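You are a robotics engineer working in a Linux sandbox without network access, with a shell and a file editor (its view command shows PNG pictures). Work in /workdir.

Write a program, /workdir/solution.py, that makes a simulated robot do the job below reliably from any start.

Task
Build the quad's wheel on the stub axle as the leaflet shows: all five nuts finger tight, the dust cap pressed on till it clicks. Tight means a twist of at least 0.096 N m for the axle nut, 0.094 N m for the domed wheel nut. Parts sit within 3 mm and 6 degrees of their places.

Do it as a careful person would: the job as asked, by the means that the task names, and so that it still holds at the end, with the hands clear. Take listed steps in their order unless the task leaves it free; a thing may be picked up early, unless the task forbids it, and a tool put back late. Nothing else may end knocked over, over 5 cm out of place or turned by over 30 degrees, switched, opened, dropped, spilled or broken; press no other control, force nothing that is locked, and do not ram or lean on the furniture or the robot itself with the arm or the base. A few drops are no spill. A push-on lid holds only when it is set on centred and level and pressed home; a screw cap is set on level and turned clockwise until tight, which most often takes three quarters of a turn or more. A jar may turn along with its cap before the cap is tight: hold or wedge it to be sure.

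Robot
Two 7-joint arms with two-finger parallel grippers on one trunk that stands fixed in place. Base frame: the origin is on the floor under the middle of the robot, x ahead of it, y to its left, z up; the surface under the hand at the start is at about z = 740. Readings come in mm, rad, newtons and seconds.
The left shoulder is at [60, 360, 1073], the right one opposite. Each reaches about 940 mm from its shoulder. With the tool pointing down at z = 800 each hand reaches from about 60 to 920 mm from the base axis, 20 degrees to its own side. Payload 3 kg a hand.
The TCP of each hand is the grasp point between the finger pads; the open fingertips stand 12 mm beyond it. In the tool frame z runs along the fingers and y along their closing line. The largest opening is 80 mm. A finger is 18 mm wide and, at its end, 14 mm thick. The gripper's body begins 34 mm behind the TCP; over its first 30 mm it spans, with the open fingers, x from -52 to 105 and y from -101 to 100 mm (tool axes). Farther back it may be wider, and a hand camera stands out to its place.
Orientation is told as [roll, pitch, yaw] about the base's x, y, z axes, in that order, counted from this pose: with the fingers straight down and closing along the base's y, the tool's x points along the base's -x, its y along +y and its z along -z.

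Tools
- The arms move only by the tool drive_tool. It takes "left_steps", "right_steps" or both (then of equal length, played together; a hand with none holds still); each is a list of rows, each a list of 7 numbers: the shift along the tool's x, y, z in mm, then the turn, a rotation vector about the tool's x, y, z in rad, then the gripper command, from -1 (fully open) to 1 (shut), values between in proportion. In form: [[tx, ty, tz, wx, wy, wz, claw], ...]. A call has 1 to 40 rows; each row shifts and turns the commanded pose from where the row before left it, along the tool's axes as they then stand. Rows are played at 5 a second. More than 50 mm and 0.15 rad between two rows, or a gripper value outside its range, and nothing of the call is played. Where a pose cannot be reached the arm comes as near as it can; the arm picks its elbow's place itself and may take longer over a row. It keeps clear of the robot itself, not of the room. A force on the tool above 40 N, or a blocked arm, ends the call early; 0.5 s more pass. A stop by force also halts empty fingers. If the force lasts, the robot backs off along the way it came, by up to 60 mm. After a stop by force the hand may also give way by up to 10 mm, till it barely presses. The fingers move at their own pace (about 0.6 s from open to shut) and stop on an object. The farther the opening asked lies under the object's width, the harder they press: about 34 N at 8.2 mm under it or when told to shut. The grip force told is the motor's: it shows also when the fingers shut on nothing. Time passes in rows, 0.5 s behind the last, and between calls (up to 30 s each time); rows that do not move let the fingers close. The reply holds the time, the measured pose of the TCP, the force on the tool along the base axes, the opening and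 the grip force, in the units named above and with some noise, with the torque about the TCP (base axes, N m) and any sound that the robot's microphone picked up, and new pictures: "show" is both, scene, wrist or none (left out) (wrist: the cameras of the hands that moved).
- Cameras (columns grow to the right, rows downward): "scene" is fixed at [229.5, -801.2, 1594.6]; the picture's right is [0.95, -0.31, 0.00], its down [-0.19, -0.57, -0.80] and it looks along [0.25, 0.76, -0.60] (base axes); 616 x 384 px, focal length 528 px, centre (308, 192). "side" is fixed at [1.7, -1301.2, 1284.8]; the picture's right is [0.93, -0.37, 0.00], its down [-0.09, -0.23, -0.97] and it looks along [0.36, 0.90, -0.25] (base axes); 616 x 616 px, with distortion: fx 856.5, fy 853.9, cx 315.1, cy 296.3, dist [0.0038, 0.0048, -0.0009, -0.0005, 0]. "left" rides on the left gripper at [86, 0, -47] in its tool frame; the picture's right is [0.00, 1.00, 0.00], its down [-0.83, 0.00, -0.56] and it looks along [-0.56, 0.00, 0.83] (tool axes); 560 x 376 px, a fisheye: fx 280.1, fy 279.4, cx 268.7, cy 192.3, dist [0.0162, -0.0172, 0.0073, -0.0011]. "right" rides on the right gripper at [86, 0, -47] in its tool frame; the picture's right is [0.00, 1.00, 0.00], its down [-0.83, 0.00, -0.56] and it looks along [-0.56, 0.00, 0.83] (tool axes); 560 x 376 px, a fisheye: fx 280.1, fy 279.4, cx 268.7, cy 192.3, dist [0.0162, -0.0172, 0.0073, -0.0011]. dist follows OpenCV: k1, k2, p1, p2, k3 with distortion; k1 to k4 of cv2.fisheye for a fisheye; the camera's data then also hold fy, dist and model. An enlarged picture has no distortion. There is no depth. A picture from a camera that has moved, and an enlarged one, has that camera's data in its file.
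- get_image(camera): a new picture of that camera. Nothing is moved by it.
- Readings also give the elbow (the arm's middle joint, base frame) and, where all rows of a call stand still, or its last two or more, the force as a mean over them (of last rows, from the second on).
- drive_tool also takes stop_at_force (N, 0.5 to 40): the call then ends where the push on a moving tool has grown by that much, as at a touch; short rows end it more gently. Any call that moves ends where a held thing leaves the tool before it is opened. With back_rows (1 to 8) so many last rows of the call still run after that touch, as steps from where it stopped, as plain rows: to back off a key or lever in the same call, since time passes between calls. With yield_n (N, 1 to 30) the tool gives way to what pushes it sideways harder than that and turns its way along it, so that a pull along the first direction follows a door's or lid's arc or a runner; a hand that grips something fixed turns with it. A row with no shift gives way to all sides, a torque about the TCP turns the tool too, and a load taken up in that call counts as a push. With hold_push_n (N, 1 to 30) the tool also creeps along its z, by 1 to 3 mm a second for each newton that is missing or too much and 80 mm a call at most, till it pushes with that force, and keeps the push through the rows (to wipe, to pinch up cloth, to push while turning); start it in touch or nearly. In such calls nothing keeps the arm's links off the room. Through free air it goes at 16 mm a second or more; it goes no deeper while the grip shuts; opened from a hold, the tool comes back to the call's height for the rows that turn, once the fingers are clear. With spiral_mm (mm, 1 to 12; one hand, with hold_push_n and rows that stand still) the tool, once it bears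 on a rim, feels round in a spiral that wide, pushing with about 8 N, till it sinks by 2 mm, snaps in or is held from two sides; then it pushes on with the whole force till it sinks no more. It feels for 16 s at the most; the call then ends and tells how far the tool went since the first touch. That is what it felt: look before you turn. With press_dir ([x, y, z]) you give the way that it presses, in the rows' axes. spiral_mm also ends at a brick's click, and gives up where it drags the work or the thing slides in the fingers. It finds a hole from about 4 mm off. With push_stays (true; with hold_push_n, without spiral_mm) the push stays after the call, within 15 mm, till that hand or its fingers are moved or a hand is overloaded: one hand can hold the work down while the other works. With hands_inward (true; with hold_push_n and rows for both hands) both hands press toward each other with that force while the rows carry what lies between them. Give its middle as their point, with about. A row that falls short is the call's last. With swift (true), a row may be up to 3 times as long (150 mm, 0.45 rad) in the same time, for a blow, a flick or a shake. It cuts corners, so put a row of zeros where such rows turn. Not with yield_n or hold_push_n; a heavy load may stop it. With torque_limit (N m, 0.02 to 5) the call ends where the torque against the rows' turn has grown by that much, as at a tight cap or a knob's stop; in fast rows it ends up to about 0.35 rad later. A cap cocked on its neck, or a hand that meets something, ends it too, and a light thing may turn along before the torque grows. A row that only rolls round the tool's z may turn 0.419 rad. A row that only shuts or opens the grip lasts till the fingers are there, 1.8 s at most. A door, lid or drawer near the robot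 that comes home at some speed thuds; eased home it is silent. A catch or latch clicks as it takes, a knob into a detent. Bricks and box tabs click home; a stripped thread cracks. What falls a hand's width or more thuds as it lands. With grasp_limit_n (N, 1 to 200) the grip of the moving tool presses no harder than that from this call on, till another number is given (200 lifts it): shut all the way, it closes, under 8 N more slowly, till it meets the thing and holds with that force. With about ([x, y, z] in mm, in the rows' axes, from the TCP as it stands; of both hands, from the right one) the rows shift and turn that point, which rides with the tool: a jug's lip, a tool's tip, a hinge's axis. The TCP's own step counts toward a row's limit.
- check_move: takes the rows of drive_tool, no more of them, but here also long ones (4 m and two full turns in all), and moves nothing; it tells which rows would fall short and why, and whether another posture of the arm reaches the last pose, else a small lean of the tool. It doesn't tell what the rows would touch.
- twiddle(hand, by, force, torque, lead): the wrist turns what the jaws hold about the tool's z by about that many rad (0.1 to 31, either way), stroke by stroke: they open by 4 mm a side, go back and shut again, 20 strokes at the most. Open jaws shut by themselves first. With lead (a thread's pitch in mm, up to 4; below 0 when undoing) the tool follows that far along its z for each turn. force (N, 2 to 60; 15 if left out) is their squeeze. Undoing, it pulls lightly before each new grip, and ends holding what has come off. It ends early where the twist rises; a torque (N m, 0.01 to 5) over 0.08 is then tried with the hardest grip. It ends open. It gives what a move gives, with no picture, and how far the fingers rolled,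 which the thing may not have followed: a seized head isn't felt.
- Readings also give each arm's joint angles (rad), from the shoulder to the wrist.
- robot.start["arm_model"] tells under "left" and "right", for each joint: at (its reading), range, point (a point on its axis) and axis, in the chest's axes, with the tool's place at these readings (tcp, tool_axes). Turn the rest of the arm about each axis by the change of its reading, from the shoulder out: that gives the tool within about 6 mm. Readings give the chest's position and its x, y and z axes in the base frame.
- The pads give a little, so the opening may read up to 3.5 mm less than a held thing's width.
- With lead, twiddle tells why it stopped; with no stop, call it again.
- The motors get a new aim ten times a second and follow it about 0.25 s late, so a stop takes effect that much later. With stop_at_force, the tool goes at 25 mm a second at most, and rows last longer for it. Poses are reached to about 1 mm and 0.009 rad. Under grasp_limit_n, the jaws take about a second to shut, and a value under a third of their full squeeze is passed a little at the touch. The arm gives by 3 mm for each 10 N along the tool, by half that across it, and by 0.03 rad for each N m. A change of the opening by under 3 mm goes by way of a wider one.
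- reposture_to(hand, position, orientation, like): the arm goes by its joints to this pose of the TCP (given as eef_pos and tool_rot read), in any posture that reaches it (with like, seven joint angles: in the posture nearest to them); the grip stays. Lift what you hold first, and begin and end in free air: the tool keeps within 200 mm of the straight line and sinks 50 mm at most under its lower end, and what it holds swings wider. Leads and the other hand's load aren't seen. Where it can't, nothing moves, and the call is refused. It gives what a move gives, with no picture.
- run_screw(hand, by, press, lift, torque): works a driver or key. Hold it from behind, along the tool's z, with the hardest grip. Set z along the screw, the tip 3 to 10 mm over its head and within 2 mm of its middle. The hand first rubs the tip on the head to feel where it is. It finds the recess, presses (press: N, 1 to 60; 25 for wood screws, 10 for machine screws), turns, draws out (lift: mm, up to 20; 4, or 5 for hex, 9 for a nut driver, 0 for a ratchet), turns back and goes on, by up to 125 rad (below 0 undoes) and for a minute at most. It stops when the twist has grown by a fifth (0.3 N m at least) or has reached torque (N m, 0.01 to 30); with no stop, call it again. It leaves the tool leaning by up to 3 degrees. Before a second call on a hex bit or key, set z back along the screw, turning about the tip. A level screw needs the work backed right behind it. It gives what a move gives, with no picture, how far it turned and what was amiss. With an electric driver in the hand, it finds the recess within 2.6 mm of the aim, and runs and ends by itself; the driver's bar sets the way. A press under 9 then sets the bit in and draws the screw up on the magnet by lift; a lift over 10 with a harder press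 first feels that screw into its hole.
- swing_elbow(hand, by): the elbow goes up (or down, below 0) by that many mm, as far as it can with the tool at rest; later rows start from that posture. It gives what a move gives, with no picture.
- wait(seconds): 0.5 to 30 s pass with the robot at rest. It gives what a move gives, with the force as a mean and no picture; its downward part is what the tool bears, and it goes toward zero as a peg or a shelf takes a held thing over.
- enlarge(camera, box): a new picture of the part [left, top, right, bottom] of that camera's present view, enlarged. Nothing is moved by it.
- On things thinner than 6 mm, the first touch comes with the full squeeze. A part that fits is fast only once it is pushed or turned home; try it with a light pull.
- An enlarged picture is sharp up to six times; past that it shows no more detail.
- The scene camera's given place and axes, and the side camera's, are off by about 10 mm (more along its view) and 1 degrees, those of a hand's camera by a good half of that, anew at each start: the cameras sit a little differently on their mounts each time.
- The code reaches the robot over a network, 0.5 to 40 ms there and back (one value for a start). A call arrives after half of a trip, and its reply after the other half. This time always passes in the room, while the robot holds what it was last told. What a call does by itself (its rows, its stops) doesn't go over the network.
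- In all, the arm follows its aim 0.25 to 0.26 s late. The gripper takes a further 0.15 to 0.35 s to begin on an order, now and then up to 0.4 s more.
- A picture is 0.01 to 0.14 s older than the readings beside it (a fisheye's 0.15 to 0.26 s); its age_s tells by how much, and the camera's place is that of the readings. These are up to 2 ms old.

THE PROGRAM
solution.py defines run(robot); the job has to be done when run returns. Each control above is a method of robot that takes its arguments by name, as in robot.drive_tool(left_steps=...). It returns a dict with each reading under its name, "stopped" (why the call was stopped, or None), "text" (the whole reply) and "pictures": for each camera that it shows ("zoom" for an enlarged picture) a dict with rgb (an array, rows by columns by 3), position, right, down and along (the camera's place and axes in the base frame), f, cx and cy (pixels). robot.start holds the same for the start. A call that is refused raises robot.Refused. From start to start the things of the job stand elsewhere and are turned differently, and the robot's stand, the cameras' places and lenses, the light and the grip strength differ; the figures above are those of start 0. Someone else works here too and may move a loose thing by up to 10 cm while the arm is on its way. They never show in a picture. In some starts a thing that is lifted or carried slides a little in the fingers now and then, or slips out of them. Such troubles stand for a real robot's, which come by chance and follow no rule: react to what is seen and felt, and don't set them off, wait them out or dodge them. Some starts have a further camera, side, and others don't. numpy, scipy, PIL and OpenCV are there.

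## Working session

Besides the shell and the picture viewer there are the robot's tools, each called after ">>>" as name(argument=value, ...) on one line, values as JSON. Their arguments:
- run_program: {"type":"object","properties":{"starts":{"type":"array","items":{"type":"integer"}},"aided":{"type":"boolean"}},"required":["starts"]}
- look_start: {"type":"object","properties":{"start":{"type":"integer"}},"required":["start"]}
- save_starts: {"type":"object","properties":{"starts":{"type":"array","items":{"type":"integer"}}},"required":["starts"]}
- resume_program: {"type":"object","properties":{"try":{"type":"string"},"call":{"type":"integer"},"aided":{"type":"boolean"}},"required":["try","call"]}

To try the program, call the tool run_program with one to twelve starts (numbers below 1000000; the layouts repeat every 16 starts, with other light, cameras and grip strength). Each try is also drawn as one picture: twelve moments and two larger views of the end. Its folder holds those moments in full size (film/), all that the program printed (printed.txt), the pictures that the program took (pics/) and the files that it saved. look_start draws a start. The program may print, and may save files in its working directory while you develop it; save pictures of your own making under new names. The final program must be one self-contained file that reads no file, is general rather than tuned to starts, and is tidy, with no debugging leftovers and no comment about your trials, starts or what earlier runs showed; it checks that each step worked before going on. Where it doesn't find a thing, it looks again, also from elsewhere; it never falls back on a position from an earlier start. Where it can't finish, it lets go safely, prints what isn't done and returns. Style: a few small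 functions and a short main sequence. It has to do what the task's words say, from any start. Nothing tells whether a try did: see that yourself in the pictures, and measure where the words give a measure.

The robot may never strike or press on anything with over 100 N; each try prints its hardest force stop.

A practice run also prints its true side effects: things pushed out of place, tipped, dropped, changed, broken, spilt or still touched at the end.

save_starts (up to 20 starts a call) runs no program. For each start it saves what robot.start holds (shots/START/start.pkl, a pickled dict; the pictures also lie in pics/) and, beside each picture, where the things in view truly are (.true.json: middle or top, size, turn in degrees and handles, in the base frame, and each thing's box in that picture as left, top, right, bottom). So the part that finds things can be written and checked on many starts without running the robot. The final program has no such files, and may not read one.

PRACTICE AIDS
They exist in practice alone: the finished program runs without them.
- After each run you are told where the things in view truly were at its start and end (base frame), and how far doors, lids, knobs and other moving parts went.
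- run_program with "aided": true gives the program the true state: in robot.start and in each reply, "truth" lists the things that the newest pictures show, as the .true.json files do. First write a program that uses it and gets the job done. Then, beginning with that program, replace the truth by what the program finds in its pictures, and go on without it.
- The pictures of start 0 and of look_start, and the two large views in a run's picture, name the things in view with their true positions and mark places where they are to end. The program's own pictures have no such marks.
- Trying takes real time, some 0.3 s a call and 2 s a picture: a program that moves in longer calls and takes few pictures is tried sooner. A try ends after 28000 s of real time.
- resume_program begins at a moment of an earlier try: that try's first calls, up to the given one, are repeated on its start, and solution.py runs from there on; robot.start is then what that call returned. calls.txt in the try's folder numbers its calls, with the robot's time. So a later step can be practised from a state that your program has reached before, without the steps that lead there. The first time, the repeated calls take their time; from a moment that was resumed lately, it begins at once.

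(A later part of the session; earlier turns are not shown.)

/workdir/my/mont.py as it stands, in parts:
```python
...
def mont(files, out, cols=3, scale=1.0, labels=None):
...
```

>>> run_program(starts=[123,96,97,98], aided=false)

```text
start 123: the program ran to its end; ended at 1483 s after 1032 calls; force stops 0; side effects: none; picture: runs/042_start123/film.png
truly, at the start (base frame, mm): brass collar middle [842.0, 232.0, 744.0], turned -56.0 degrees; distance tube middle [831.0, 176.0, 750.0], turned 110.0 degrees; wheel bearing middle [572.0, -5.0, 745.0], turned 128.0 degrees; wheel bearing middle [584.0, 247.0, 745.0], turned 151.0 degrees; wheel hub middle [684.0, -63.0, 766.0], turned 130.0 degrees; red rim half middle [831.0, 50.0, 751.0], turned -100.0 degrees; red rim half middle [637.0, 126.0, 751.0], turned -177.0 degrees; knobbly tyre middle [739.0, 500.0, 769.0], turned -93.0 degrees; axle nut middle [528.0, 295.0, 745.0], turned -120.0 degrees; domed wheel nut middle [539.0, -105.0, 754.0], turned -65.0 degrees; domed wheel nut middle [731.0, 358.0, 754.0], turned -132.0 degrees; domed wheel nut middle [578.0, -119.0, 754.0], turned 33.0 degrees; domed wheel nut middle [791.0, -114.0, 754.0], turned -122.0 degrees; black dust cap middle [527.0, 136.0, 753.0], turned -22.0 degrees; brass brush holder middle [561.0, -217.0, 747.0], turned 10.0 degrees; brass brush holder middle [621.0, -216.0, 747.0], turned -20.0 degrees
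truly, at the end (base frame, mm): brass collar middle [738.0, 245.0, 764.0], turned -65.0 degrees; distance tube middle [738.0, 245.0, 788.0], turned 76.0 degrees; wheel bearing middle [738.0, 245.0, 773.0], turned 117.0 degrees; wheel bearing middle [738.0, 245.0, 803.0], turned 85.0 degrees; wheel hub middle [739.0, 244.0, 794.0], turned 85.0 degrees; red rim half middle [739.0, 244.0, 794.0], turned 176.0 degrees; red rim half middle [738.0, 245.0, 817.0], turned 174.0 degrees; knobbly tyre middle [739.0, 245.0, 805.0], turned 178.0 degrees; axle nut middle [738.0, 245.0, 813.0], turned 7.0 degrees; domed wheel nut middle [760.0, 219.0, 822.0], turned -8.0 degrees; domed wheel nut middle [764.0, 266.0, 822.0], turned -29.0 degrees; domed wheel nut middle [717.0, 270.0, 822.0], turned 137.0 degrees; domed wheel nut middle [714.0, 223.0, 822.0], turned -31.0 degrees; black dust cap middle [739.0, 244.0, 822.0], turned 19.0 degrees; motor bearing middle [558.0, -397.0, 745.0], turned -90.0 degrees; motor bearing middle [558.0, -332.0, 745.0], turned -90.0 degrees

start 96: the program ran to its end; ended at 1244 s after 849 calls; force stops 0; side effects: none; picture: runs/042_start96/film.png
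truly, at the start (base frame, mm): brass collar middle [431.0, 368.0, 744.0], turned 160.0 degrees; distance tube middle [490.0, 541.0, 750.0], turned -158.0 degrees; wheel bearing middle [492.0, 210.0, 745.0], turned -63.0 degrees; wheel bearing middle [528.0, 334.0, 745.0], turned 34.0 degrees; wheel hub middle [741.0, -82.0, 766.0], turned 13.0 degrees; red rim half middle [722.0, 75.0, 751.0], turned -69.0 degrees; red rim half middle [534.0, 95.0, 751.0], turned 162.0 degrees; knobbly tyre middle [677.0, 510.0, 769.0], turned -23.0 degrees; axle nut middle [734.0, 197.0, 745.0], turned -86.0 degrees; domed wheel nut middle [454.0, -18.0, 754.0], turned -3.0 degrees; domed wheel nut middle [519.0, -107.0, 754.0], turned 13.0 degrees; domed wheel nut middle [449.0, -57.0, 754.0], turned -112.0 degrees; domed wheel nut middle [612.0, -50.0, 754.0], turned 119.0 degrees; black dust cap middle [758.0, 279.0, 753.0], turned -7.0 degrees; copper-wound armature middle [698.0, -187.0, 809.0], turned -90.0 degrees; brass brush holder middle [521.0, -162.0, 747.0], turned 5.0 degrees
truly, at the end (base frame, mm): brass collar middle [638.0, 245.0, 764.0], turned 140.0 degrees; distance tube middle [638.0, 245.0, 788.0], turned 91.0 degrees; wheel bearing middle [638.0, 245.0, 773.0], turned -79.0 degrees; wheel bearing middle [638.0, 245.0, 803.0], turned -18.0 degrees; wheel hub middle [639.0, 245.0, 794.0], turned 12.0 degrees; red rim half middle [639.0, 245.0, 794.0], turned -78.0 degrees; red rim half middle [639.0, 245.0, 817.0], turned 102.0 degrees; knobbly tyre middle [639.0, 245.0, 805.0], turned -96.0 degrees; axle nut middle [638.0, 245.0, 813.0], turned -175.0 degrees; domed wheel nut middle [657.0, 272.0, 822.0], turned 158.0 degrees; domed wheel nut middle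 [611.0, 263.0, 822.0], turned 149.0 degrees; domed wheel nut middle [621.0, 217.0, 822.0], turned 32.0 degrees; domed wheel nut middle [666.0, 227.0, 822.0], turned -164.0 degrees; black dust cap middle [639.0, 245.0, 821.0], turned 9.0 degrees; motor bearing middle [458.0, -397.0, 745.0], turned -90.0 degrees; motor bearing middle [458.0, -332.0, 745.0], turned -90.0 degrees

start 97: the program ran to its end; ended at 1293 s after 892 calls; force stops 0; side effects: none; picture: runs/042_start97/film.png
truly, at the start (base frame, mm): 
truly, at the end (base frame, mm): brass collar middle [538.0, 245.0, 764.0], turned -167.0 degrees; distance tube middle [538.0, 245.0, 788.0], turned -31.0 degrees; wheel bearing middle [538.0, 245.0, 773.0], turned -46.0 degrees; wheel bearing middle [538.0, 245.0, 803.0], turned 46.0 degrees; wheel hub middle [539.0, 245.0, 794.0], turned -164.0 degrees; red rim half middle [538.0, 244.0, 794.0], turned -75.0 degrees; red rim half middle [539.0, 245.0, 817.0], turned -77.0 degrees; knobbly tyre middle [538.0, 244.0, 805.0], turned 4.0 degrees; axle nut middle [538.0, 245.0, 814.0], turned 53.0 degrees; domed wheel nut middle [523.0, 216.0, 822.0], turned 28.0 degrees; domed wheel nut middle [567.0, 229.0, 822.0], turned -165.0 degrees; domed wheel nut middle [555.0, 274.0, 822.0], turned -29.0 degrees; domed wheel nut middle [510.0, 261.0, 822.0], turned 83.0 degrees; black dust cap middle [538.0, 245.0, 822.0], turned -52.0 degrees; motor bearing middle [358.0, -397.0, 745.0], turned -90.0 degrees; motor bearing middle [358.0, -332.0, 745.0], turned -90.0 degrees
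Trying again: the distance tube is no longer where it was seen.

start 98: the program ran to its end; ended at 1279 s after 878 calls; force stops 0; side effects: none; picture: runs/042_start98/film.png
truly, at the start (base frame, mm): brass collar middle [766.0, 240.0, 744.0], turned -161.0 degrees; distance tube middle [461.0, 354.0, 750.0], turned 11.0 degrees; wheel bearing middle [508.0, 245.0, 745.0], turned 177.0 degrees; wheel bearing middle [472.0, 191.0, 745.0], turned 24.0 degrees; wheel hub middle [517.0, -77.0, 766.0], turned -96.0 degrees; red rim half middle [732.0, 60.0, 751.0], turned -86.0 degrees; red rim half middle [573.0, 62.0, 751.0], turned -87.0 degrees; knobbly tyre middle [671.0, 468.0, 769.0], turned 97.0 degrees; axle nut middle [543.0, 176.0, 745.0], turned -15.0 degrees; domed wheel nut middle [553.0, 214.0, 754.0], turned 86.0 degrees; domed wheel nut middle [442.0, 104.0, 754.0], turned -175.0 degrees; domed wheel nut middle [751.0, 177.0, 754.0], turned 9.0 degrees; domed wheel nut middle [660.0, -61.0, 754.0], turned 43.0 degrees; black dust cap middle [760.0, -98.0, 753.0], turned 128.0 degrees; copper-wound armature middle [698.0, -187.0, 809.0], turned -90.0 degrees; black magnet can middle [705.0, -302.0, 779.0], turned -90.0 degrees
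truly, at the end (base frame, mm): brass collar middle [638.0, 245.0, 764.0], turned -173.0 degrees; distance tube middle [638.0, 245.0, 788.0], turned -23.0 degrees; wheel bearing middle [638.0, 245.0, 773.0], turned 154.0 degrees; wheel bearing middle [638.0, 245.0, 803.0], turned -10.0 degrees; wheel hub middle [639.0, 245.0, 794.0], turned -70.0 degrees; red rim half middle [638.0, 245.0, 794.0], turned -70.0 degrees; red rim half middle [639.0, 245.0, 817.0], turned -70.0 degrees; knobbly tyre middle [639.0, 245.0, 805.0], turned 32.0 degrees; axle nut middle [638.0, 245.0, 814.0], turned -175.0 degrees; domed wheel nut middle [625.0, 215.0, 822.0], turned 154.0 degrees; domed wheel nut middle [609.0, 259.0, 822.0], turned -91.0 degrees; domed wheel nut middle [653.0, 275.0, 822.0], turned -87.0 degrees; domed wheel nut middle [669.0, 231.0, 822.0], turned 144.0 degrees; black dust cap middle [639.0, 245.0, 821.0], turned 113.0 degrees; motor bearing middle [458.0, -397.0, 745.0], turned -90.0 degrees; motor bearing middle [458.0, -332.0, 745.0], turned -90.0 degrees
```

```bash
cd /workdir && for s in 123 96 97 98; do echo == $s; ls runs/042_start$s; cat runs/042_start$s/printed.txt | cut -c1-200; grep -i -o "snap[^\"]\{0,40\}\|click[^\"]\{0,40\}\|thud[^\"]\{0,30\}\|crack[^\"]\{0,30\}" runs/042_start$s/calls.txt | sort | uniq -c; done; tail -3 runs/042_start123/calls.txt | cut -c1-300
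```

```text
== 123
calls.txt
film
film.png
pics
printed.txt
solution.py
== 96
calls.txt
film
film.png
pics
printed.txt
solution.py
== 97
calls.txt
film
film.png
pics
printed.txt
solution.py
Trying again: the distance tube is no longer where it was seen.
== 98
calls.txt
film
film.png
pics
printed.txt
solution.py
1030 1478.2 s enlarge
1031 1479.5 s drive_tool
1032 1482.6 s reposture_to
```

View /workdir/runs/042_start123/film.png

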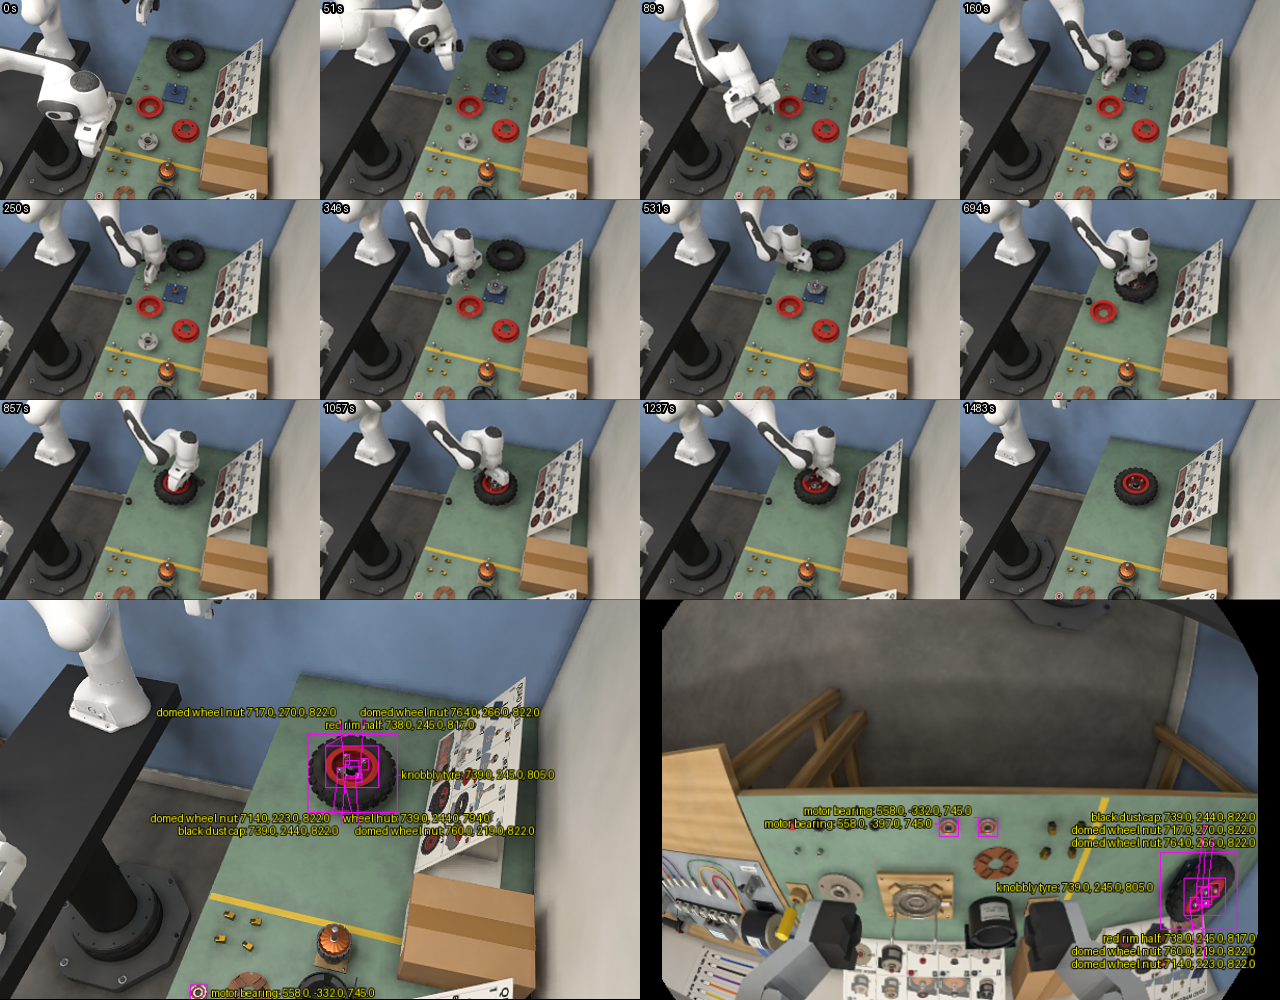

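>>> run_program(starts=[99,100,101,104], aided=false)

```text
start 99: the program ran to its end; ended at 1545 s after 1080 calls; force stops 1, the hardest at 40 N; side effects: none; picture: runs/043_start99/film.png
truly, at the start (base frame, mm): brass collar middle [536.0, 207.0, 744.0], turned 136.0 degrees; distance tube middle [527.0, 268.0, 750.0], turned 161.0 degrees; wheel bearing middle [513.0, 410.0, 745.0], turned -174.0 degrees; wheel bearing middle [578.0, -157.0, 745.0], turned -164.0 degrees; wheel hub middle [803.0, -133.0, 766.0], turned 176.0 degrees; red rim half middle [826.0, 77.0, 751.0], turned -100.0 degrees; red rim half middle [659.0, -37.0, 751.0], turned -96.0 degrees; knobbly tyre middle [736.0, 382.0, 769.0], turned 157.0 degrees; axle nut middle [569.0, 396.0, 745.0], turned 100.0 degrees; domed wheel nut middle [495.0, 42.0, 754.0], turned 151.0 degrees; domed wheel nut middle [511.0, 125.0, 754.0], turned -87.0 degrees; domed wheel nut middle [577.0, 150.0, 754.0], turned -106.0 degrees; domed wheel nut middle [707.0, -154.0, 754.0], turned -157.0 degrees; black dust cap middle [702.0, 77.0, 753.0], turned 89.0 degrees; brass brush holder middle [511.0, -211.0, 747.0], turned -10.0 degrees; brass brush holder middle [511.0, -267.0, 747.0], turned 10.0 degrees
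truly, at the end (base frame, mm): brass collar middle [688.0, 195.0, 764.0], turned 138.0 degrees; distance tube middle [688.0, 195.0, 788.0], turned 126.0 degrees; wheel bearing middle [688.0, 195.0, 773.0], turned 131.0 degrees; wheel bearing middle [688.0, 195.0, 803.0], turned -168.0 degrees; wheel hub middle [689.0, 195.0, 794.0], turned -168.0 degrees; red rim half middle [689.0, 195.0, 794.0], turned -79.0 degrees; red rim half middle [688.0, 195.0, 817.0], turned -80.0 degrees; knobbly tyre middle [688.0, 194.0, 805.0], turned 94.0 degrees; axle nut middle [688.0, 195.0, 813.0], turned 2.0 degrees; domed wheel nut middle [716.0, 177.0, 822.0], turned -105.0 degrees; domed wheel nut middle [661.0, 213.0, 822.0], turned -38.0 degrees; domed wheel nut middle [707.0, 222.0, 822.0], turned -87.0 degrees; domed wheel nut middle [671.0, 167.0, 822.0], turned -30.0 degrees; black dust cap middle [688.0, 195.0, 822.0], turned 125.0 degrees; motor bearing middle [508.0, -382.0, 745.0], turned -90.0 degrees; motor bearing middle [508.0, -447.0, 745.0], turned -90.0 degrees
Trying again: the wheel bearing is not on its seat.
Trying again: the fingers missed the wheel bearing.

start 100: the program ran to its end; ended at 1853 s after 1294 calls; force stops 0; side effects: none; picture: runs/043_start100/film.png
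truly, at the start (base frame, mm): brass collar middle [571.0, 337.0, 744.0], turned -123.0 degrees; distance tube middle [486.0, 206.0, 750.0], turned -50.0 degrees; wheel bearing middle [758.0, 272.0, 745.0], turned 59.0 degrees; wheel bearing middle [813.0, 190.0, 745.0], turned -13.0 degrees; wheel hub middle [779.0, -123.0, 766.0], turned 21.0 degrees; red rim half middle [774.0, 44.0, 751.0], turned -90.0 degrees; red rim half middle [564.0, 53.0, 751.0], turned -86.0 degrees; knobbly tyre middle [737.0, 424.0, 769.0], turned -91.0 degrees; axle nut middle [532.0, 275.0, 745.0], turned -145.0 degrees; domed wheel nut middle [502.0, -96.0, 754.0], turned -29.0 degrees; domed wheel nut middle [490.0, -56.0, 754.0], turned 137.0 degrees; domed wheel nut middle [583.0, 215.0, 754.0], turned -3.0 degrees; domed wheel nut middle [560.0, -41.0, 754.0], turned 83.0 degrees; black dust cap middle [589.0, 259.0, 753.0], turned 103.0 degrees; copper-wound armature middle [748.0, -237.0, 809.0], turned -90.0 degrees; brass brush holder middle [571.0, -212.0, 747.0], turned 5.0 degrees
truly, at the end (base frame, mm): brass collar middle [688.0, 195.0, 764.0], turned -125.0 degrees; distance tube middle [688.0, 195.0, 788.0], turned 104.0 degrees; wheel bearing middle [688.0, 195.0, 803.0], turned -12.0 degrees; wheel bearing middle [688.0, 195.0, 773.0], turned -40.0 degrees; wheel hub middle [689.0, 195.0, 794.0], turned 18.0 degrees; red rim half middle [690.0, 196.0, 794.0], turned -71.0 degrees; red rim half middle [690.0, 196.0, 817.0], turned -71.0 degrees; knobbly tyre middle [689.0, 196.0, 805.0], turned -153.0 degrees; axle nut middle [688.0, 195.0, 813.0], turned -10.0 degrees; domed wheel nut middle [704.0, 224.0, 822.0], turned 83.0 degrees; domed wheel nut middle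 [718.0, 180.0, 822.0], turned -104.0 degrees; domed wheel nut middle [674.0, 165.0, 822.0], turned -152.0 degrees; domed wheel nut middle [659.0, 210.0, 822.0], turned -157.0 degrees; black dust cap middle [689.0, 195.0, 821.0], turned 124.0 degrees; motor bearing middle [508.0, -382.0, 745.0], turned -90.0 degrees; motor bearing middle [508.0, -447.0, 745.0], turned -90.0 degrees
Trying again: the distance tube slipped out of the fingers.
Trying again: the distance tube is no longer where it was seen.
Trying again: the wheel hub slipped out of the fingers.
Trying again: the domed nut slipped out of the fingers.
Trying again: the domed nut has slid in the fingers.

start 101: the program ran to its end; ended at 1546 s after 1048 calls; force stops 0; side effects: none; picture: runs/043_start101/film.png
truly, at the start (base frame, mm): brass collar middle [521.0, 23.0, 744.0], turned -127.0 degrees; distance tube middle [526.0, 242.0, 750.0], turned 5.0 degrees; wheel bearing middle [515.0, 439.0, 745.0], turned -103.0 degrees; wheel bearing middle [607.0, -12.0, 745.0], turned -89.0 degrees; wheel hub middle [696.0, -90.0, 766.0], turned -85.0 degrees; red rim half middle [793.0, 65.0, 751.0], turned -90.0 degrees; red rim half middle [627.0, 97.0, 751.0], turned 167.0 degrees; knobbly tyre middle [725.0, 507.0, 769.0], turned 56.0 degrees; axle nut middle [589.0, 208.0, 745.0], turned -46.0 degrees; domed wheel nut middle [785.0, 158.0, 754.0], turned 81.0 degrees; domed wheel nut middle [842.0, -45.0, 754.0], turned -7.0 degrees; domed wheel nut middle [552.0, -94.0, 754.0], turned 44.0 degrees; domed wheel nut middle [657.0, -163.0, 754.0], turned 47.0 degrees; black dust cap middle [549.0, 318.0, 753.0], turned -60.0 degrees; brass brush holder middle [511.0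, -217.0, 747.0], turned 10.0 degrees; brass brush holder middle [571.0, -216.0, 747.0], turned -20.0 degrees
truly, at the end (base frame, mm): brass collar middle [688.0, 245.0, 764.0], turned -111.0 degrees; distance tube middle [688.0, 245.0, 788.0], turned -22.0 degrees; wheel bearing middle [688.0, 245.0, 773.0], turned -152.0 degrees; wheel bearing middle [688.0, 245.0, 803.0], turned -111.0 degrees; wheel hub middle [689.0, 245.0, 794.0], turned -79.0 degrees; red rim half middle [689.0, 246.0, 794.0], turned -79.0 degrees; red rim half middle [689.0, 246.0, 817.0], turned 101.0 degrees; knobbly tyre middle [689.0, 246.0, 805.0], turned -17.0 degrees; axle nut middle [688.0, 245.0, 813.0], turned 65.0 degrees; domed wheel nut middle [661.0, 264.0, 822.0], turned -35.0 degrees; domed wheel nut middle [707.0, 273.0, 822.0], turned 87.0 degrees; domed wheel nut middle [716.0, 227.0, 822.0], turned 136.0 degrees; domed wheel nut middle [670.0, 218.0, 822.0], turned -28.0 degrees; black dust cap middle [689.0, 245.0, 821.0], turned -25.0 degrees; motor bearing middle [508.0, -397.0, 745.0], turned -90.0 degrees; motor bearing middle [508.0, -332.0, 745.0], turned -90.0 degrees
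Trying again: the domed nut slipped out of the fingers.

start 104: the program ran to its end; ended at 1529 s after 1047 calls; force stops 0; side effects: none; picture: runs/043_start104/film.png
truly, at the start (base frame, mm): brass collar middle [632.0, -51.0, 744.0], turned -155.0 degrees; distance tube middle [891.0, 300.0, 750.0], turned 119.0 degrees; wheel bearing middle [899.0, 176.0, 745.0], turned -129.0 degrees; wheel bearing middle [686.0, -104.0, 745.0], turned -117.0 degrees; wheel hub middle [818.0, -66.0, 766.0], turned -11.0 degrees; red rim half middle [843.0, 65.0, 751.0], turned -90.0 degrees; red rim half middle [685.0, 49.0, 751.0], turned -86.0 degrees; knobbly tyre middle [698.0, 463.0, 769.0], turned 67.0 degrees; axle nut middle [662.0, 184.0, 745.0], turned 22.0 degrees; domed wheel nut middle [541.0, 33.0, 754.0], turned -133.0 degrees; domed wheel nut middle [673.0, -42.0, 754.0], turned -169.0 degrees; domed wheel nut middle [558.0, 116.0, 754.0], turned 167.0 degrees; domed wheel nut middle [618.0, 170.0, 754.0], turned 2.0 degrees; black dust cap middle [606.0, 226.0, 753.0], turned 109.0 degrees; brass brush holder middle [621.0, -216.0, 747.0], turned -20.0 degrees; brass brush holder middle [621.0, -162.0, 747.0], turned 5.0 degrees
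truly, at the end (base frame, mm): brass collar middle [738.0, 245.0, 764.0], turned -129.0 degrees; distance tube middle [738.0, 245.0, 788.0], turned 86.0 degrees; wheel bearing middle [738.0, 245.0, 803.0], turned -133.0 degrees; wheel bearing middle [738.0, 245.0, 773.0], turned -119.0 degrees; wheel hub middle [739.0, 245.0, 794.0], turned 17.0 degrees; red rim half middle [739.0, 245.0, 794.0], turned -73.0 degrees; red rim half middle [739.0, 245.0, 817.0], turned -73.0 degrees; knobbly tyre middle [739.0, 245.0, 805.0], turned 4.0 degrees; axle nut middle [738.0, 245.0, 814.0], turned 127.0 degrees; domed wheel nut middle [710.0, 261.0, 822.0], turned -31.0 degrees; domed wheel nut middle [768.0, 229.0, 822.0], turned -37.0 degrees; domed wheel nut middle [754.0, 274.0, 822.0], turned -148.0 degrees; domed wheel nut middle [723.0, 216.0, 822.0], turned 35.0 degrees; black dust cap middle [739.0, 245.0, 822.0], turned 141.0 degrees; motor bearing middle [558.0, -397.0, 745.0], turned -90.0 degrees; motor bearing middle [558.0, -332.0, 745.0], turned -90.0 degrees
Trying again: the brass collar has slid in the fingers.
Trying again: the distance tube slipped out of the fingers.
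Trying again: the lower rim half is no longer where it was seen.
```

```bash
cd /workdir && ls runs/043_start99/pics | wc -l && ls runs/043_start99/pics | head -8 && grep -v "drive_tool$\|reposture_to$" runs/043_start99/calls.txt | awk '{printf "%s:%s:%s ", $1,$2,substr($4,1,3)} END{print ""}' | cut -c1-2500; grep -v "s drive_tool$\|s reposture_to$\|s enlarge$" runs/043_start99/calls.txt | head; cat my/mont.py
```

```text
276
000_left.json
000_left.png
000_right.json
000_right.png
000_scene.json
000_scene.png
000_side.json
000_side.png
4:4.3:enl 7:8.0:enl 10:11.7:enl 13:15.9:enl 16:18.6:enl 19:21.4:enl 22:24.0:enl 25:27.8:enl 28:30.6:enl 31:33.4:enl 40:54.3:enl 43:57.1:enl 46:59.6:enl 49:62.2:enl 52:67.2:enl 59:82.9:enl 60:82.9:enl 63:85.2:enl 64:85.2:enl 67:87.3:enl 68:87.4:enl 71:90.2:enl 72:90.2:enl 75:93.4:enl 76:93.4:enl 79:95.8:enl 80:95.9:enl 83:101.8:enl 84:101.9:enl 87:104.1:enl 88:104.1:enl 94:122.1:enl 111:139.7:enl 121:155.7:enl 123:157.4:enl 129:165.0:enl 142:179.8:enl 156:200.1:enl 158:201.8:enl 164:209.5:enl 178:225.4:enl 188:242.2:enl 190:243.9:enl 197:256.0:enl 225:295.7:enl 242:313.7:enl 255:337.2:enl 257:339.0:enl 263:347.6:enl 276:364.0:enl 291:382.9:enl 293:384.6:enl 295:387.5:enl 297:389.3:enl 303:400.7:enl 304:400.8:enl 307:402.8:enl 308:402.8:enl 311:404.9:enl 312:404.9:enl 315:407.4:enl 316:407.4:enl 319:410.3:enl 320:410.3:enl 323:416.3:enl 324:416.3:enl 327:418.9:enl 328:418.9:enl 331:421.2:enl 332:421.2:enl 335:432.2:enl 337:434.0:enl 339:436.9:enl 341:438.7:enl 368:473.2:enl 369:473.3:enl 372:475.6:enl 373:475.6:enl 376:479.3:enl 377:479.4:enl 380:483.0:enl 381:483.1:enl 384:486.9:enl 385:487.0:enl 388:491.0:enl 389:491.0:enl 392:496.9:enl 393:497.0:enl 396:500.8:enl 397:500.8:enl 400:511.9:enl 402:513.7:enl 404:515.8:enl 406:517.5:enl 412:528.5:enl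 424:548.8:enl 485:649.3:enl 487:651.1:enl 493:659.3:enl 515:693.3:enl 525:709.4:enl 541:730.7:enl 543:732.4:enl 550:745.8:enl 578:787.9:enl 603:823.5:enl 614:840.5:enl 623:859.7:enl 625:861.5:enl 631:868.6:enl 645:889.0:enl 652:901.3:enl 654:903.0:enl 660:911.0:enl 673:928.5:enl 743:1044.4:enl 745:1046.1:enl 751:1053.5:enl 763:1067.7:enl 829:1177.0:enl 831:1178.8:enl 837:1185.7:enl 854:1204.0:enl 923:1315.5:enl 925:1317.2:enl 931:1326.8:enl 958:1360.0:enl 970:1376.5:enl 1038:1486.3:enl 1040:1488.0:enl 1046:1499.9:enl 1063:1518.6:enl 1076:1538.7:enl 1078:1540.4:enl 
import sys, cv2, numpy as np
def mont(files, out, cols=3, scale=1.0, labels=None):
    ims=[cv2.imread(f) if isinstance(f,str) else f for f in files]
    h=max(i.shape[0] for i in ims); w=max(i.shape[1] for i in ims)
    rows=(len(ims)+cols-1)//cols
    M=np.zeros((rows*h,cols*w,3),np.uint8)
    for k,i in enumerate(ims):
        r,c=divmod(k,cols); M[r*h:r*h+i.shape[0],c*w:c*w+i.shape[1]]=i
        lab = labels[k] if labels else (files[k].split('/')[-1][:-4] if isinstance(files[k],str) else str(k))
        cv2.putText(M,str(lab),(c*w+4,r*h+16),0,0.55,(0,255,255),1,cv2.LINE_AA)
    if scale!=1: M=cv2.resize(M,None,fx=scale,fy=scale,interpolation=cv2.INTER_AREA)
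    cv2.imwrite(out,M)
if __name__=='__main__':
    mont(sys.argv[4:], sys.argv[1], int(sys.argv[2]), float(sys.argv[3]))
```

```bash
cd /workdir && ls runs/043_start99/pics/*.png | sed 's/.*\///' | tr '\n' ' ' | cut -c1-900; sed -n 276,291p runs/043_start99/calls.txt | tr '\n' ';'; echo; sed -n 341,367p runs/043_start99/calls.txt | tr '\n' ';'
```

```text
000_left.png 000_right.png 000_scene.png 000_side.png 004_zoom.png 008_zoom.png 011_zoom.png 015_zoom.png 018_zoom.png 022_zoom.png 025_zoom.png 029_zoom.png 032_zoom.png 036_zoom.png 048_zoom.png 051_zoom.png 055_zoom.png 058_zoom.png 062_zoom.png 071_zoom.png 072_zoom.png 075_zoom.png 076_zoom.png 080_zoom.png 081_zoom.png 084_zoom.png 085_zoom.png 089_zoom.png 090_zoom.png 093_zoom.png 094_zoom.png 098_zoom.png 099_zoom.png 1018_zoom.png 102_zoom.png 1030_zoom.png 103_zoom.png 1100_zoom.png 1102_zoom.png 1108_zoom.png 110_zoom.png 1125_zoom.png 1138_zoom.png 1140_zoom.png 130_zoom.png 142_zoom.png 144_zoom.png 151_zoom.png 165_zoom.png 181_zoom.png 183_zoom.png 190_zoom.png 205_zoom.png 216_zoom.png 218_zoom.png 226_zoom.png 257_zoom.png 275_zoom.png 289_zoom.png 291_zoom.png 298_zoom.png 312_zoom.png 328_zoom.png 330_zoom.png 332_zoom.png 334_zoom.png 340_zoom.png 341_zoom.png 344_zo
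276 364.0 s enlarge;277 365.2 s drive_tool;278 367.5 s drive_tool;279 368.3 s drive_tool;280 369.6 s drive_tool;281 371.7 s drive_tool;282 372.4 s drive_tool;283 374.9 s drive_tool;284 375.9 s drive_tool;285 376.8 s drive_tool;286 377.7 s drive_tool;287 378.7 s drive_tool;288 380.0 s drive_tool;289 381.3 s drive_tool;290 382.9 s drive_tool;291 382.9 s enlarge;
341 438.7 s enlarge;342 440.7 s drive_tool;343 442.0 s drive_tool;344 442.9 s drive_tool;345 443.9 s drive_tool;346 444.8 s drive_tool;347 445.7 s drive_tool;348 446.7 s drive_tool;349 447.6 s drive_tool;350 448.5 s drive_tool;351 449.5 s drive_tool;352 452.8 s drive_tool;353 453.7 s drive_tool;354 454.7 s drive_tool;355 455.6 s drive_tool;356 456.5 s drive_tool;357 457.4 s drive_tool;358 458.4 s drive_tool;359 459.3 s drive_tool;360 460.2 s drive_tool;361 461.3 s drive_tool;362 462.5 s drive_tool;363 464.2 s drive_tool;364 465.7 s drive_tool;365 467.4 s reposture_to;366 472.3 s reposture_to;367 473.2 s drive_tool;
```

```bash
cd /workdir && cat > my/pm.py <<'E'
import sys, glob, re
sys.path.insert(0,'/workdir/my')
from mont import mont
import cv2
run=sys.argv[1]; t0,t1=float(sys.argv[2]),float(sys.argv[3]); cols=int(sys.argv[4]) if len(sys.argv)>4 else 4
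d=f'/workdir/runs/{run}/'
pics=sorted(glob.glob(d+'pics/*_zoom.png'),key=lambda f:int(f.split('/')[-1].split('_')[0]))
ts=[float(l.split()[1]) for l in open(d+'calls.txt') if 'enlarge' in l]
sel=[(p,t) for k,(p,t) in enumerate(zip(pics,ts)) if t0<=t<=t1 and ('all' in sys.argv or not any(abs(t-u)<0.3 for j,u in enumerate(ts) if j!=k))]
print(len(pics),len(ts),[(p.split('/')[-1],t) for p,t in sel])
mont([cv2.resize(cv2.imread(p),(380,380),interpolation=cv2.INTER_AREA) for p,_ in sel],'/workdir/my/m.png',cols,1,[f"{t}" for _,t in sel])
E
python3 my/pm.py 043_start99 335 520 4
```

```text
134 134 [('289_zoom.png', 337.2), ('291_zoom.png', 339.0), ('298_zoom.png', 347.6), ('312_zoom.png', 364.0), ('328_zoom.png', 382.9), ('330_zoom.png', 384.6), ('332_zoom.png', 387.5), ('334_zoom.png', 389.3), ('374_zoom.png', 432.2), ('376_zoom.png', 434.0), ('378_zoom.png', 436.9), ('380_zoom.png', 438.7), ('442_zoom.png', 511.9), ('444_zoom.png', 513.7), ('446_zoom.png', 515.8), ('448_zoom.png', 517.5)]
```

View /workdir/my/m.png

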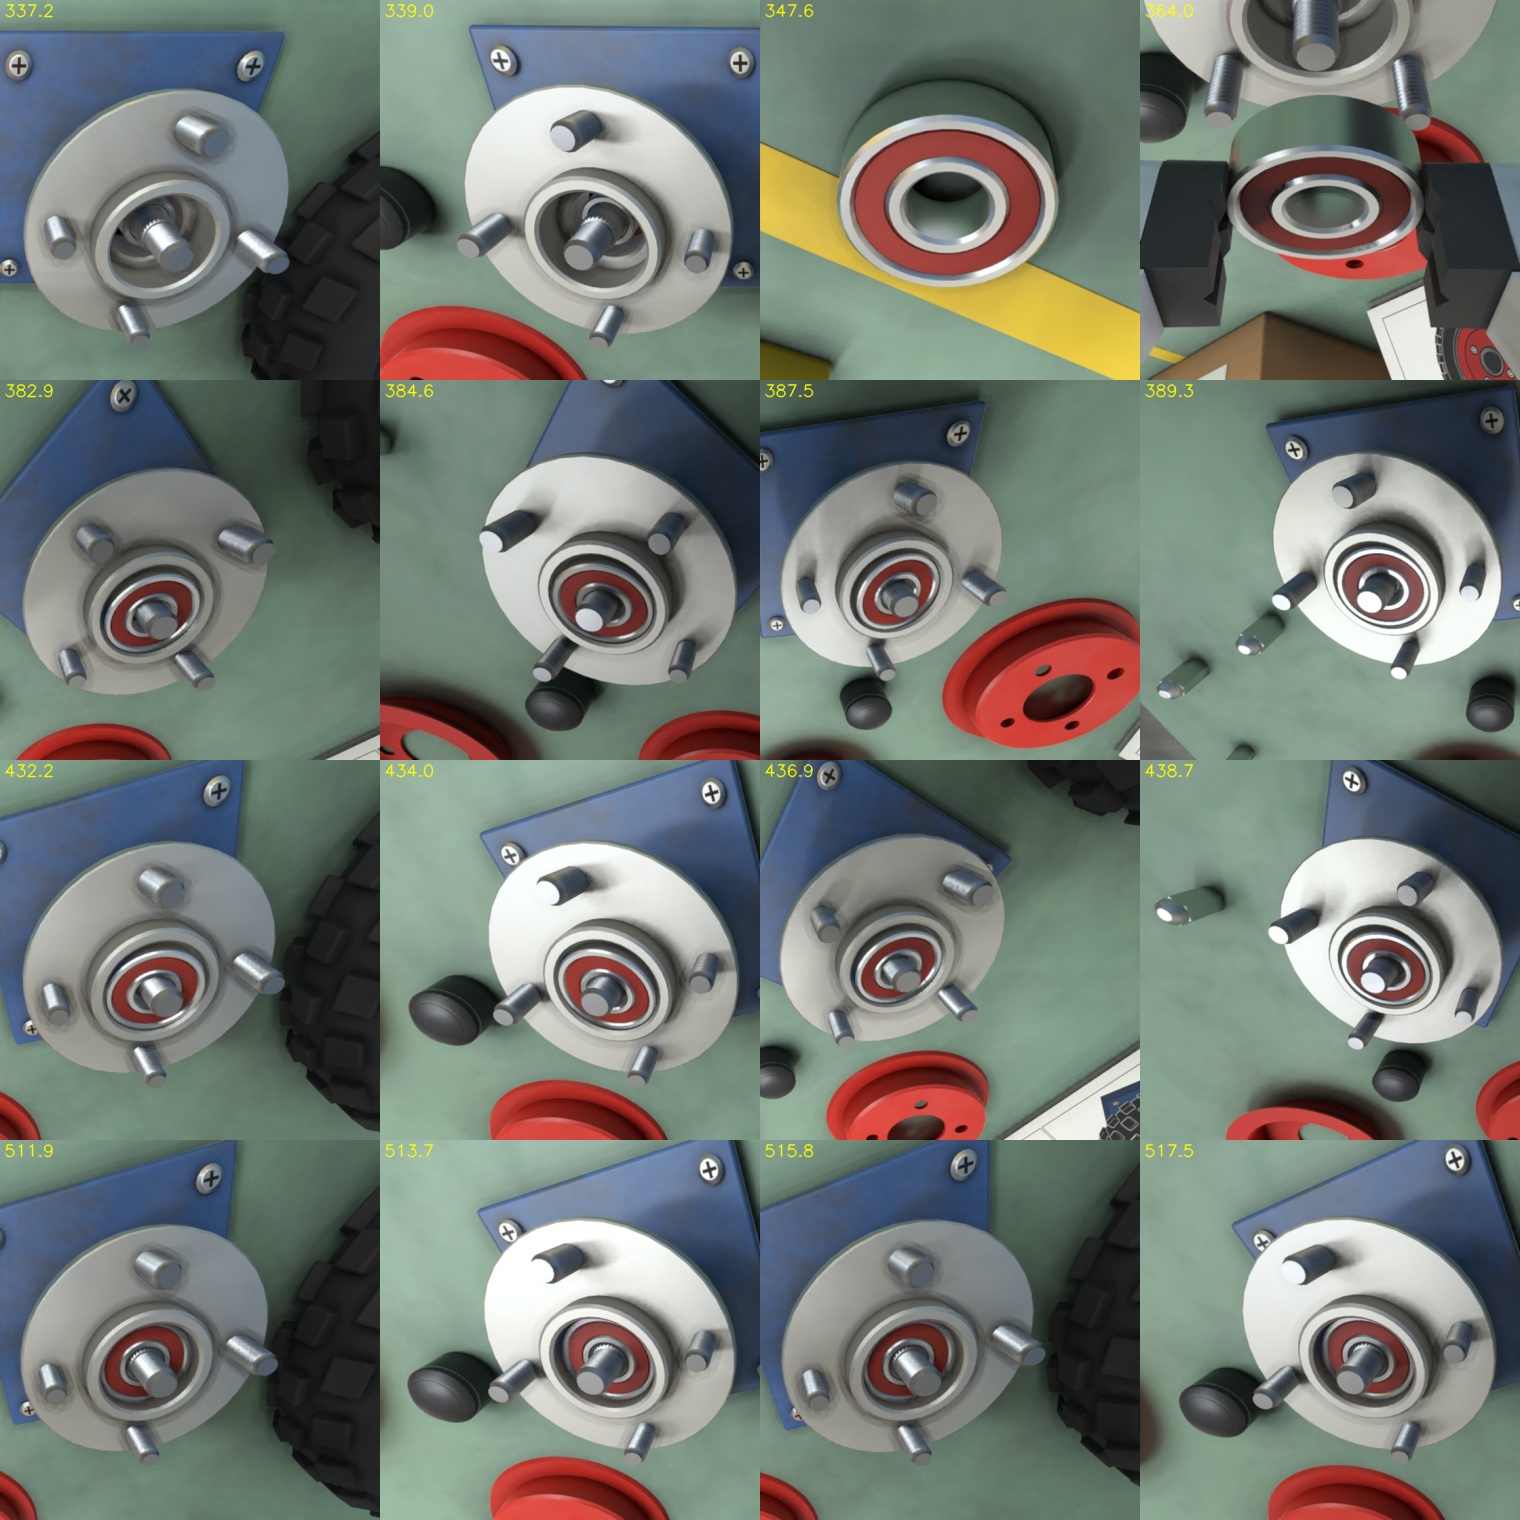

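>>> run_program(starts=[106,108,109,110], aided=false)

```text
start 106: the program ran to its end; ended at 1672 s after 1209 calls; force stops 1, the hardest at 40 N; side effects: none; picture: runs/044_start106/film.png
truly, at the start (base frame, mm): brass collar middle [531.0, 285.0, 744.0], turned -31.0 degrees; distance tube middle [586.0, -50.0, 750.0], turned -177.0 degrees; wheel bearing middle [685.0, 378.0, 745.0], turned 13.0 degrees; wheel bearing middle [496.0, -34.0, 745.0], turned 1.0 degrees; wheel hub middle [673.0, -10.0, 766.0], turned -92.0 degrees; red rim half middle [743.0, 115.0, 751.0], turned -90.0 degrees; red rim half middle [546.0, 191.0, 751.0], turned 89.0 degrees; knobbly tyre middle [554.0, 573.0, 769.0], turned 22.0 degrees; axle nut middle [745.0, 302.0, 745.0], turned -100.0 degrees; domed wheel nut middle [652.0, 104.0, 754.0], turned 139.0 degrees; domed wheel nut middle [564.0, 40.0, 754.0], turned 101.0 degrees; domed wheel nut middle [455.0, 122.0, 754.0], turned 76.0 degrees; domed wheel nut middle [614.0, 95.0, 754.0], turned 132.0 degrees; black dust cap middle [491.0, 380.0, 753.0], turned 112.0 degrees; copper-wound armature middle [698.0, -137.0, 809.0], turned -90.0 degrees; brass brush holder middle [521.0, -112.0, 747.0], turned 5.0 degrees
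truly, at the end (base frame, mm): brass collar middle [638.0, 295.0, 764.0], turned -45.0 degrees; distance tube middle [638.0, 295.0, 788.0], turned -169.0 degrees; wheel bearing middle [638.0, 295.0, 803.0], turned 14.0 degrees; wheel bearing middle [638.0, 295.0, 773.0], turned 14.0 degrees; wheel hub middle [639.0, 294.0, 794.0], turned -76.0 degrees; red rim half middle [639.0, 294.0, 794.0], turned -76.0 degrees; red rim half middle [639.0, 293.0, 817.0], turned 102.0 degrees; knobbly tyre middle [639.0, 294.0, 805.0], turned -53.0 degrees; axle nut middle [638.0, 295.0, 813.0], turned 130.0 degrees; domed wheel nut middle [656.0, 323.0, 822.0], turned -28.0 degrees; domed wheel nut middle [667.0, 277.0, 822.0], turned -163.0 degrees; domed wheel nut middle [622.0, 266.0, 822.0], turned 32.0 degrees; domed wheel nut middle [610.0, 311.0, 822.0], turned 137.0 degrees; black dust cap middle [639.0, 294.0, 822.0], turned 121.0 degrees; motor bearing middle [458.0, -347.0, 745.0], turned -90.0 degrees; black spacer middle [458.0, -472.0, 744.0], turned -90.0 degrees
Trying again: the wheel bearing slipped out of the fingers.
Trying again: the domed nut slipped out of the fingers.
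Trying again: the domed nut is no longer where it was seen.
Trying again: the domed nut slipped out of the fingers.

start 108: the program ran to its end; ended at 1444 s after 984 calls; force stops 0; side effects: none; picture: runs/044_start108/film.png
truly, at the start (base frame, mm): 
truly, at the end (base frame, mm): brass collar middle [588.0, 295.0, 764.0], turned 99.0 degrees; distance tube middle [588.0, 295.0, 788.0], turned -61.0 degrees; wheel bearing middle [588.0, 295.0, 803.0], turned -43.0 degrees; wheel bearing middle [588.0, 295.0, 773.0], turned 114.0 degrees; wheel hub middle [589.0, 295.0, 794.0], turned -164.0 degrees; red rim half middle [589.0, 294.0, 794.0], turned -73.0 degrees; red rim half middle [589.0, 294.0, 817.0], turned -73.0 degrees; knobbly tyre middle [589.0, 294.0, 805.0], turned -156.0 degrees; axle nut middle [588.0, 295.0, 813.0], turned -58.0 degrees; domed wheel nut middle [618.0, 279.0, 822.0], turned -37.0 degrees; domed wheel nut middle [573.0, 266.0, 822.0], turned -86.0 degrees; domed wheel nut middle [560.0, 311.0, 822.0], turned 173.0 degrees; domed wheel nut middle [605.0, 324.0, 822.0], turned -86.0 degrees; black dust cap middle [589.0, 295.0, 821.0], turned -35.0 degrees; motor bearing middle [408.0, -347.0, 745.0], turned -90.0 degrees; black spacer middle [408.0, -472.0, 744.0], turned -90.0 degrees
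Trying again: the wheel hub has slid in the fingers.
Trying again: the dust cap is no longer where it was seen.

start 109: the program ran to its end; ended at 1504 s after 1016 calls; force stops 0; side effects: none; picture: runs/044_start109/film.png
truly, at the start (base frame, mm): brass collar middle [665.0, 320.0, 744.0], turned -78.0 degrees; distance tube middle [660.0, 109.0, 750.0], turned -112.0 degrees; wheel bearing middle [671.0, -2.0, 745.0], turned -137.0 degrees; wheel bearing middle [598.0, -53.0, 745.0], turned -172.0 degrees; wheel hub middle [747.0, -125.0, 766.0], turned -85.0 degrees; red rim half middle [788.0, 7.0, 751.0], turned -95.0 degrees; red rim half middle [794.0, 209.0, 751.0], turned 102.0 degrees; knobbly tyre middle [699.0, 465.0, 769.0], turned 0.0 degrees; axle nut middle [624.0, 323.0, 745.0], turned 94.0 degrees; domed wheel nut middle [643.0, 61.0, 754.0], turned -176.0 degrees; domed wheel nut middle [608.0, 96.0, 754.0], turned 51.0 degrees; domed wheel nut middle [650.0, -172.0, 754.0], turned -70.0 degrees; domed wheel nut middle [547.0, 139.0, 754.0], turned 74.0 degrees; black dust cap middle [532.0, 85.0, 753.0], turned 114.0 degrees; copper-wound armature middle [748.0, -237.0, 809.0], turned -90.0 degrees; brass brush holder middle [571.0, -212.0, 747.0], turned 5.0 degrees
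truly, at the end (base frame, mm): brass collar middle [688.0, 195.0, 764.0], turned -101.0 degrees; distance tube middle [688.0, 195.0, 788.0], turned 169.0 degrees; wheel bearing middle [688.0, 195.0, 803.0], turned 167.0 degrees; wheel bearing middle [688.0, 195.0, 773.0], turned -176.0 degrees; wheel hub middle [689.0, 195.0, 794.0], turned -73.0 degrees; red rim half middle [688.0, 195.0, 794.0], turned -73.0 degrees; red rim half middle [688.0, 196.0, 817.0], turned 107.0 degrees; knobbly tyre middle [688.0, 195.0, 805.0], turned -73.0 degrees; axle nut middle [688.0, 195.0, 813.0], turned -59.0 degrees; domed wheel nut middle [718.0, 179.0, 822.0], turned -104.0 degrees; domed wheel nut middle [659.0, 211.0, 822.0], turned 24.0 degrees; domed wheel nut middle [673.0, 166.0, 822.0], turned 30.0 degrees; domed wheel nut middle [704.0, 224.0, 822.0], turned 152.0 degrees; black dust cap middle [688.0, 195.0, 822.0], turned 135.0 degrees; motor bearing middle [508.0, -382.0, 745.0], turned -90.0 degrees; motor bearing middle [508.0, -447.0, 745.0], turned -90.0 degrees
Trying again: the domed nut has slid in the fingers.

start 110: the program ran to its end; ended at 1274 s after 863 calls; force stops 0; side effects: none; picture: runs/044_start110/film.png
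truly, at the start (base frame, mm): 
truly, at the end (base frame, mm): brass collar middle [738.0, 295.0, 764.0], turned 135.0 degrees; distance tube middle [738.0, 295.0, 788.0], turned 104.0 degrees; wheel bearing middle [738.0, 295.0, 803.0], turned 76.0 degrees; wheel bearing middle [738.0, 295.0, 773.0], turned 44.0 degrees; wheel hub middle [738.0, 295.0, 794.0], turned 16.0 degrees; red rim half middle [739.0, 295.0, 794.0], turned -74.0 degrees; red rim half middle [738.0, 295.0, 817.0], turned -74.0 degrees; knobbly tyre middle [738.0, 294.0, 805.0], turned 113.0 degrees; axle nut middle [738.0, 295.0, 814.0], turned -109.0 degrees; domed wheel nut middle [710.0, 311.0, 822.0], turned -27.0 degrees; domed wheel nut middle [723.0, 266.0, 822.0], turned -135.0 degrees; domed wheel nut middle [754.0, 324.0, 822.0], turned 163.0 degrees; domed wheel nut middle [767.0, 279.0, 822.0], turned 83.0 degrees; black dust cap middle [738.0, 295.0, 821.0], turned 83.0 degrees; motor bearing middle [558.0, -347.0, 745.0], turned -90.0 degrees; black spacer middle [558.0, -472.0, 744.0], turned -90.0 degrees
```

```bash
cd /workdir && grep enlarge runs/044_start106/calls.txt | awk '{printf "%s:%s ", $1,$2} END{print ""}' | cut -c330-1800; python3 my/pm.py 044_start106 160 520 6 | cut -c1-100
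```

```text
2:194.6 155:196.7 156:196.8 159:198.9 160:199.0 163:201.7 164:201.8 167:207.6 168:207.6 171:211.5 172:211.5 175:215.2 176:215.2 179:228.2 181:230.0 183:232.5 185:234.3 191:242.4 208:262.0 216:275.5 218:277.2 224:285.6 235:298.8 255:326.1 257:327.9 263:336.2 275:350.6 290:377.1 292:378.8 298:387.4 309:399.9 324:418.6 326:420.4 332:428.7 343:446.6 404:548.7 406:550.4 412:558.3 422:574.3 432:592.6 434:594.3 441:607.3 462:644.1 475:658.4 484:677.8 486:679.5 492:687.8 509:711.6 516:723.4 518:725.1 524:734.6 543:758.8 544:758.9 547:762.6 548:762.6 551:764.8 552:764.8 555:768.7 556:768.7 559:771.6 560:771.6 563:777.5 564:777.6 567:779.9 568:779.9 571:782.2 572:782.3 575:795.6 577:797.3 579:800.2 581:802.0 587:810.7 600:827.9 661:931.2 663:933.0 669:940.1 680:952.4 803:1120.7 805:1122.4 811:1132.7 821:1148.8 894:1265.0 896:1266.8 902:1276.6 904:1279.0 910:1289.8 911:1289.9 914:1292.7 915:1292.7 918:1294.8 919:1294.8 922:1297.2 923:1297.2 926:1300.8 927:1300.8 930:1306.7 931:1306.7 934:1309.2 935:1309.2 938:1311.4 939:1311.4 942:1324.1 944:1325.9 946:1328.7 948:1330.5 954:1339.4 979:1371.1 1001:1410.0 1002:1410.0 1005:1412.2 1006:1412.2 1009:1414.3 1010:1414.4 1013:1416.6 1014:1416.6 1017:1419.3 1018:1419.3 1021:1425.1 1022:1425.2 1025:1427.7 1026:1427.7 1029:1430.0 1030:1430.0 1036:1442.4 1050:1462.2 1051:1462.2 1054:1464.5 1055:1464.5 1058:1466.7 1059:1466.7 1062:1469.1 1063:1469.1 1066:1472.0 1067:1472.0 1070:1477.9 1071:1477.9 1074:1480.2 1075:1480.3 1
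191 191 [('148_zoom.png', 164.4), ('208_zoom.png', 228.2), ('210_zoom.png', 230.0), ('212_zoom.png',
```

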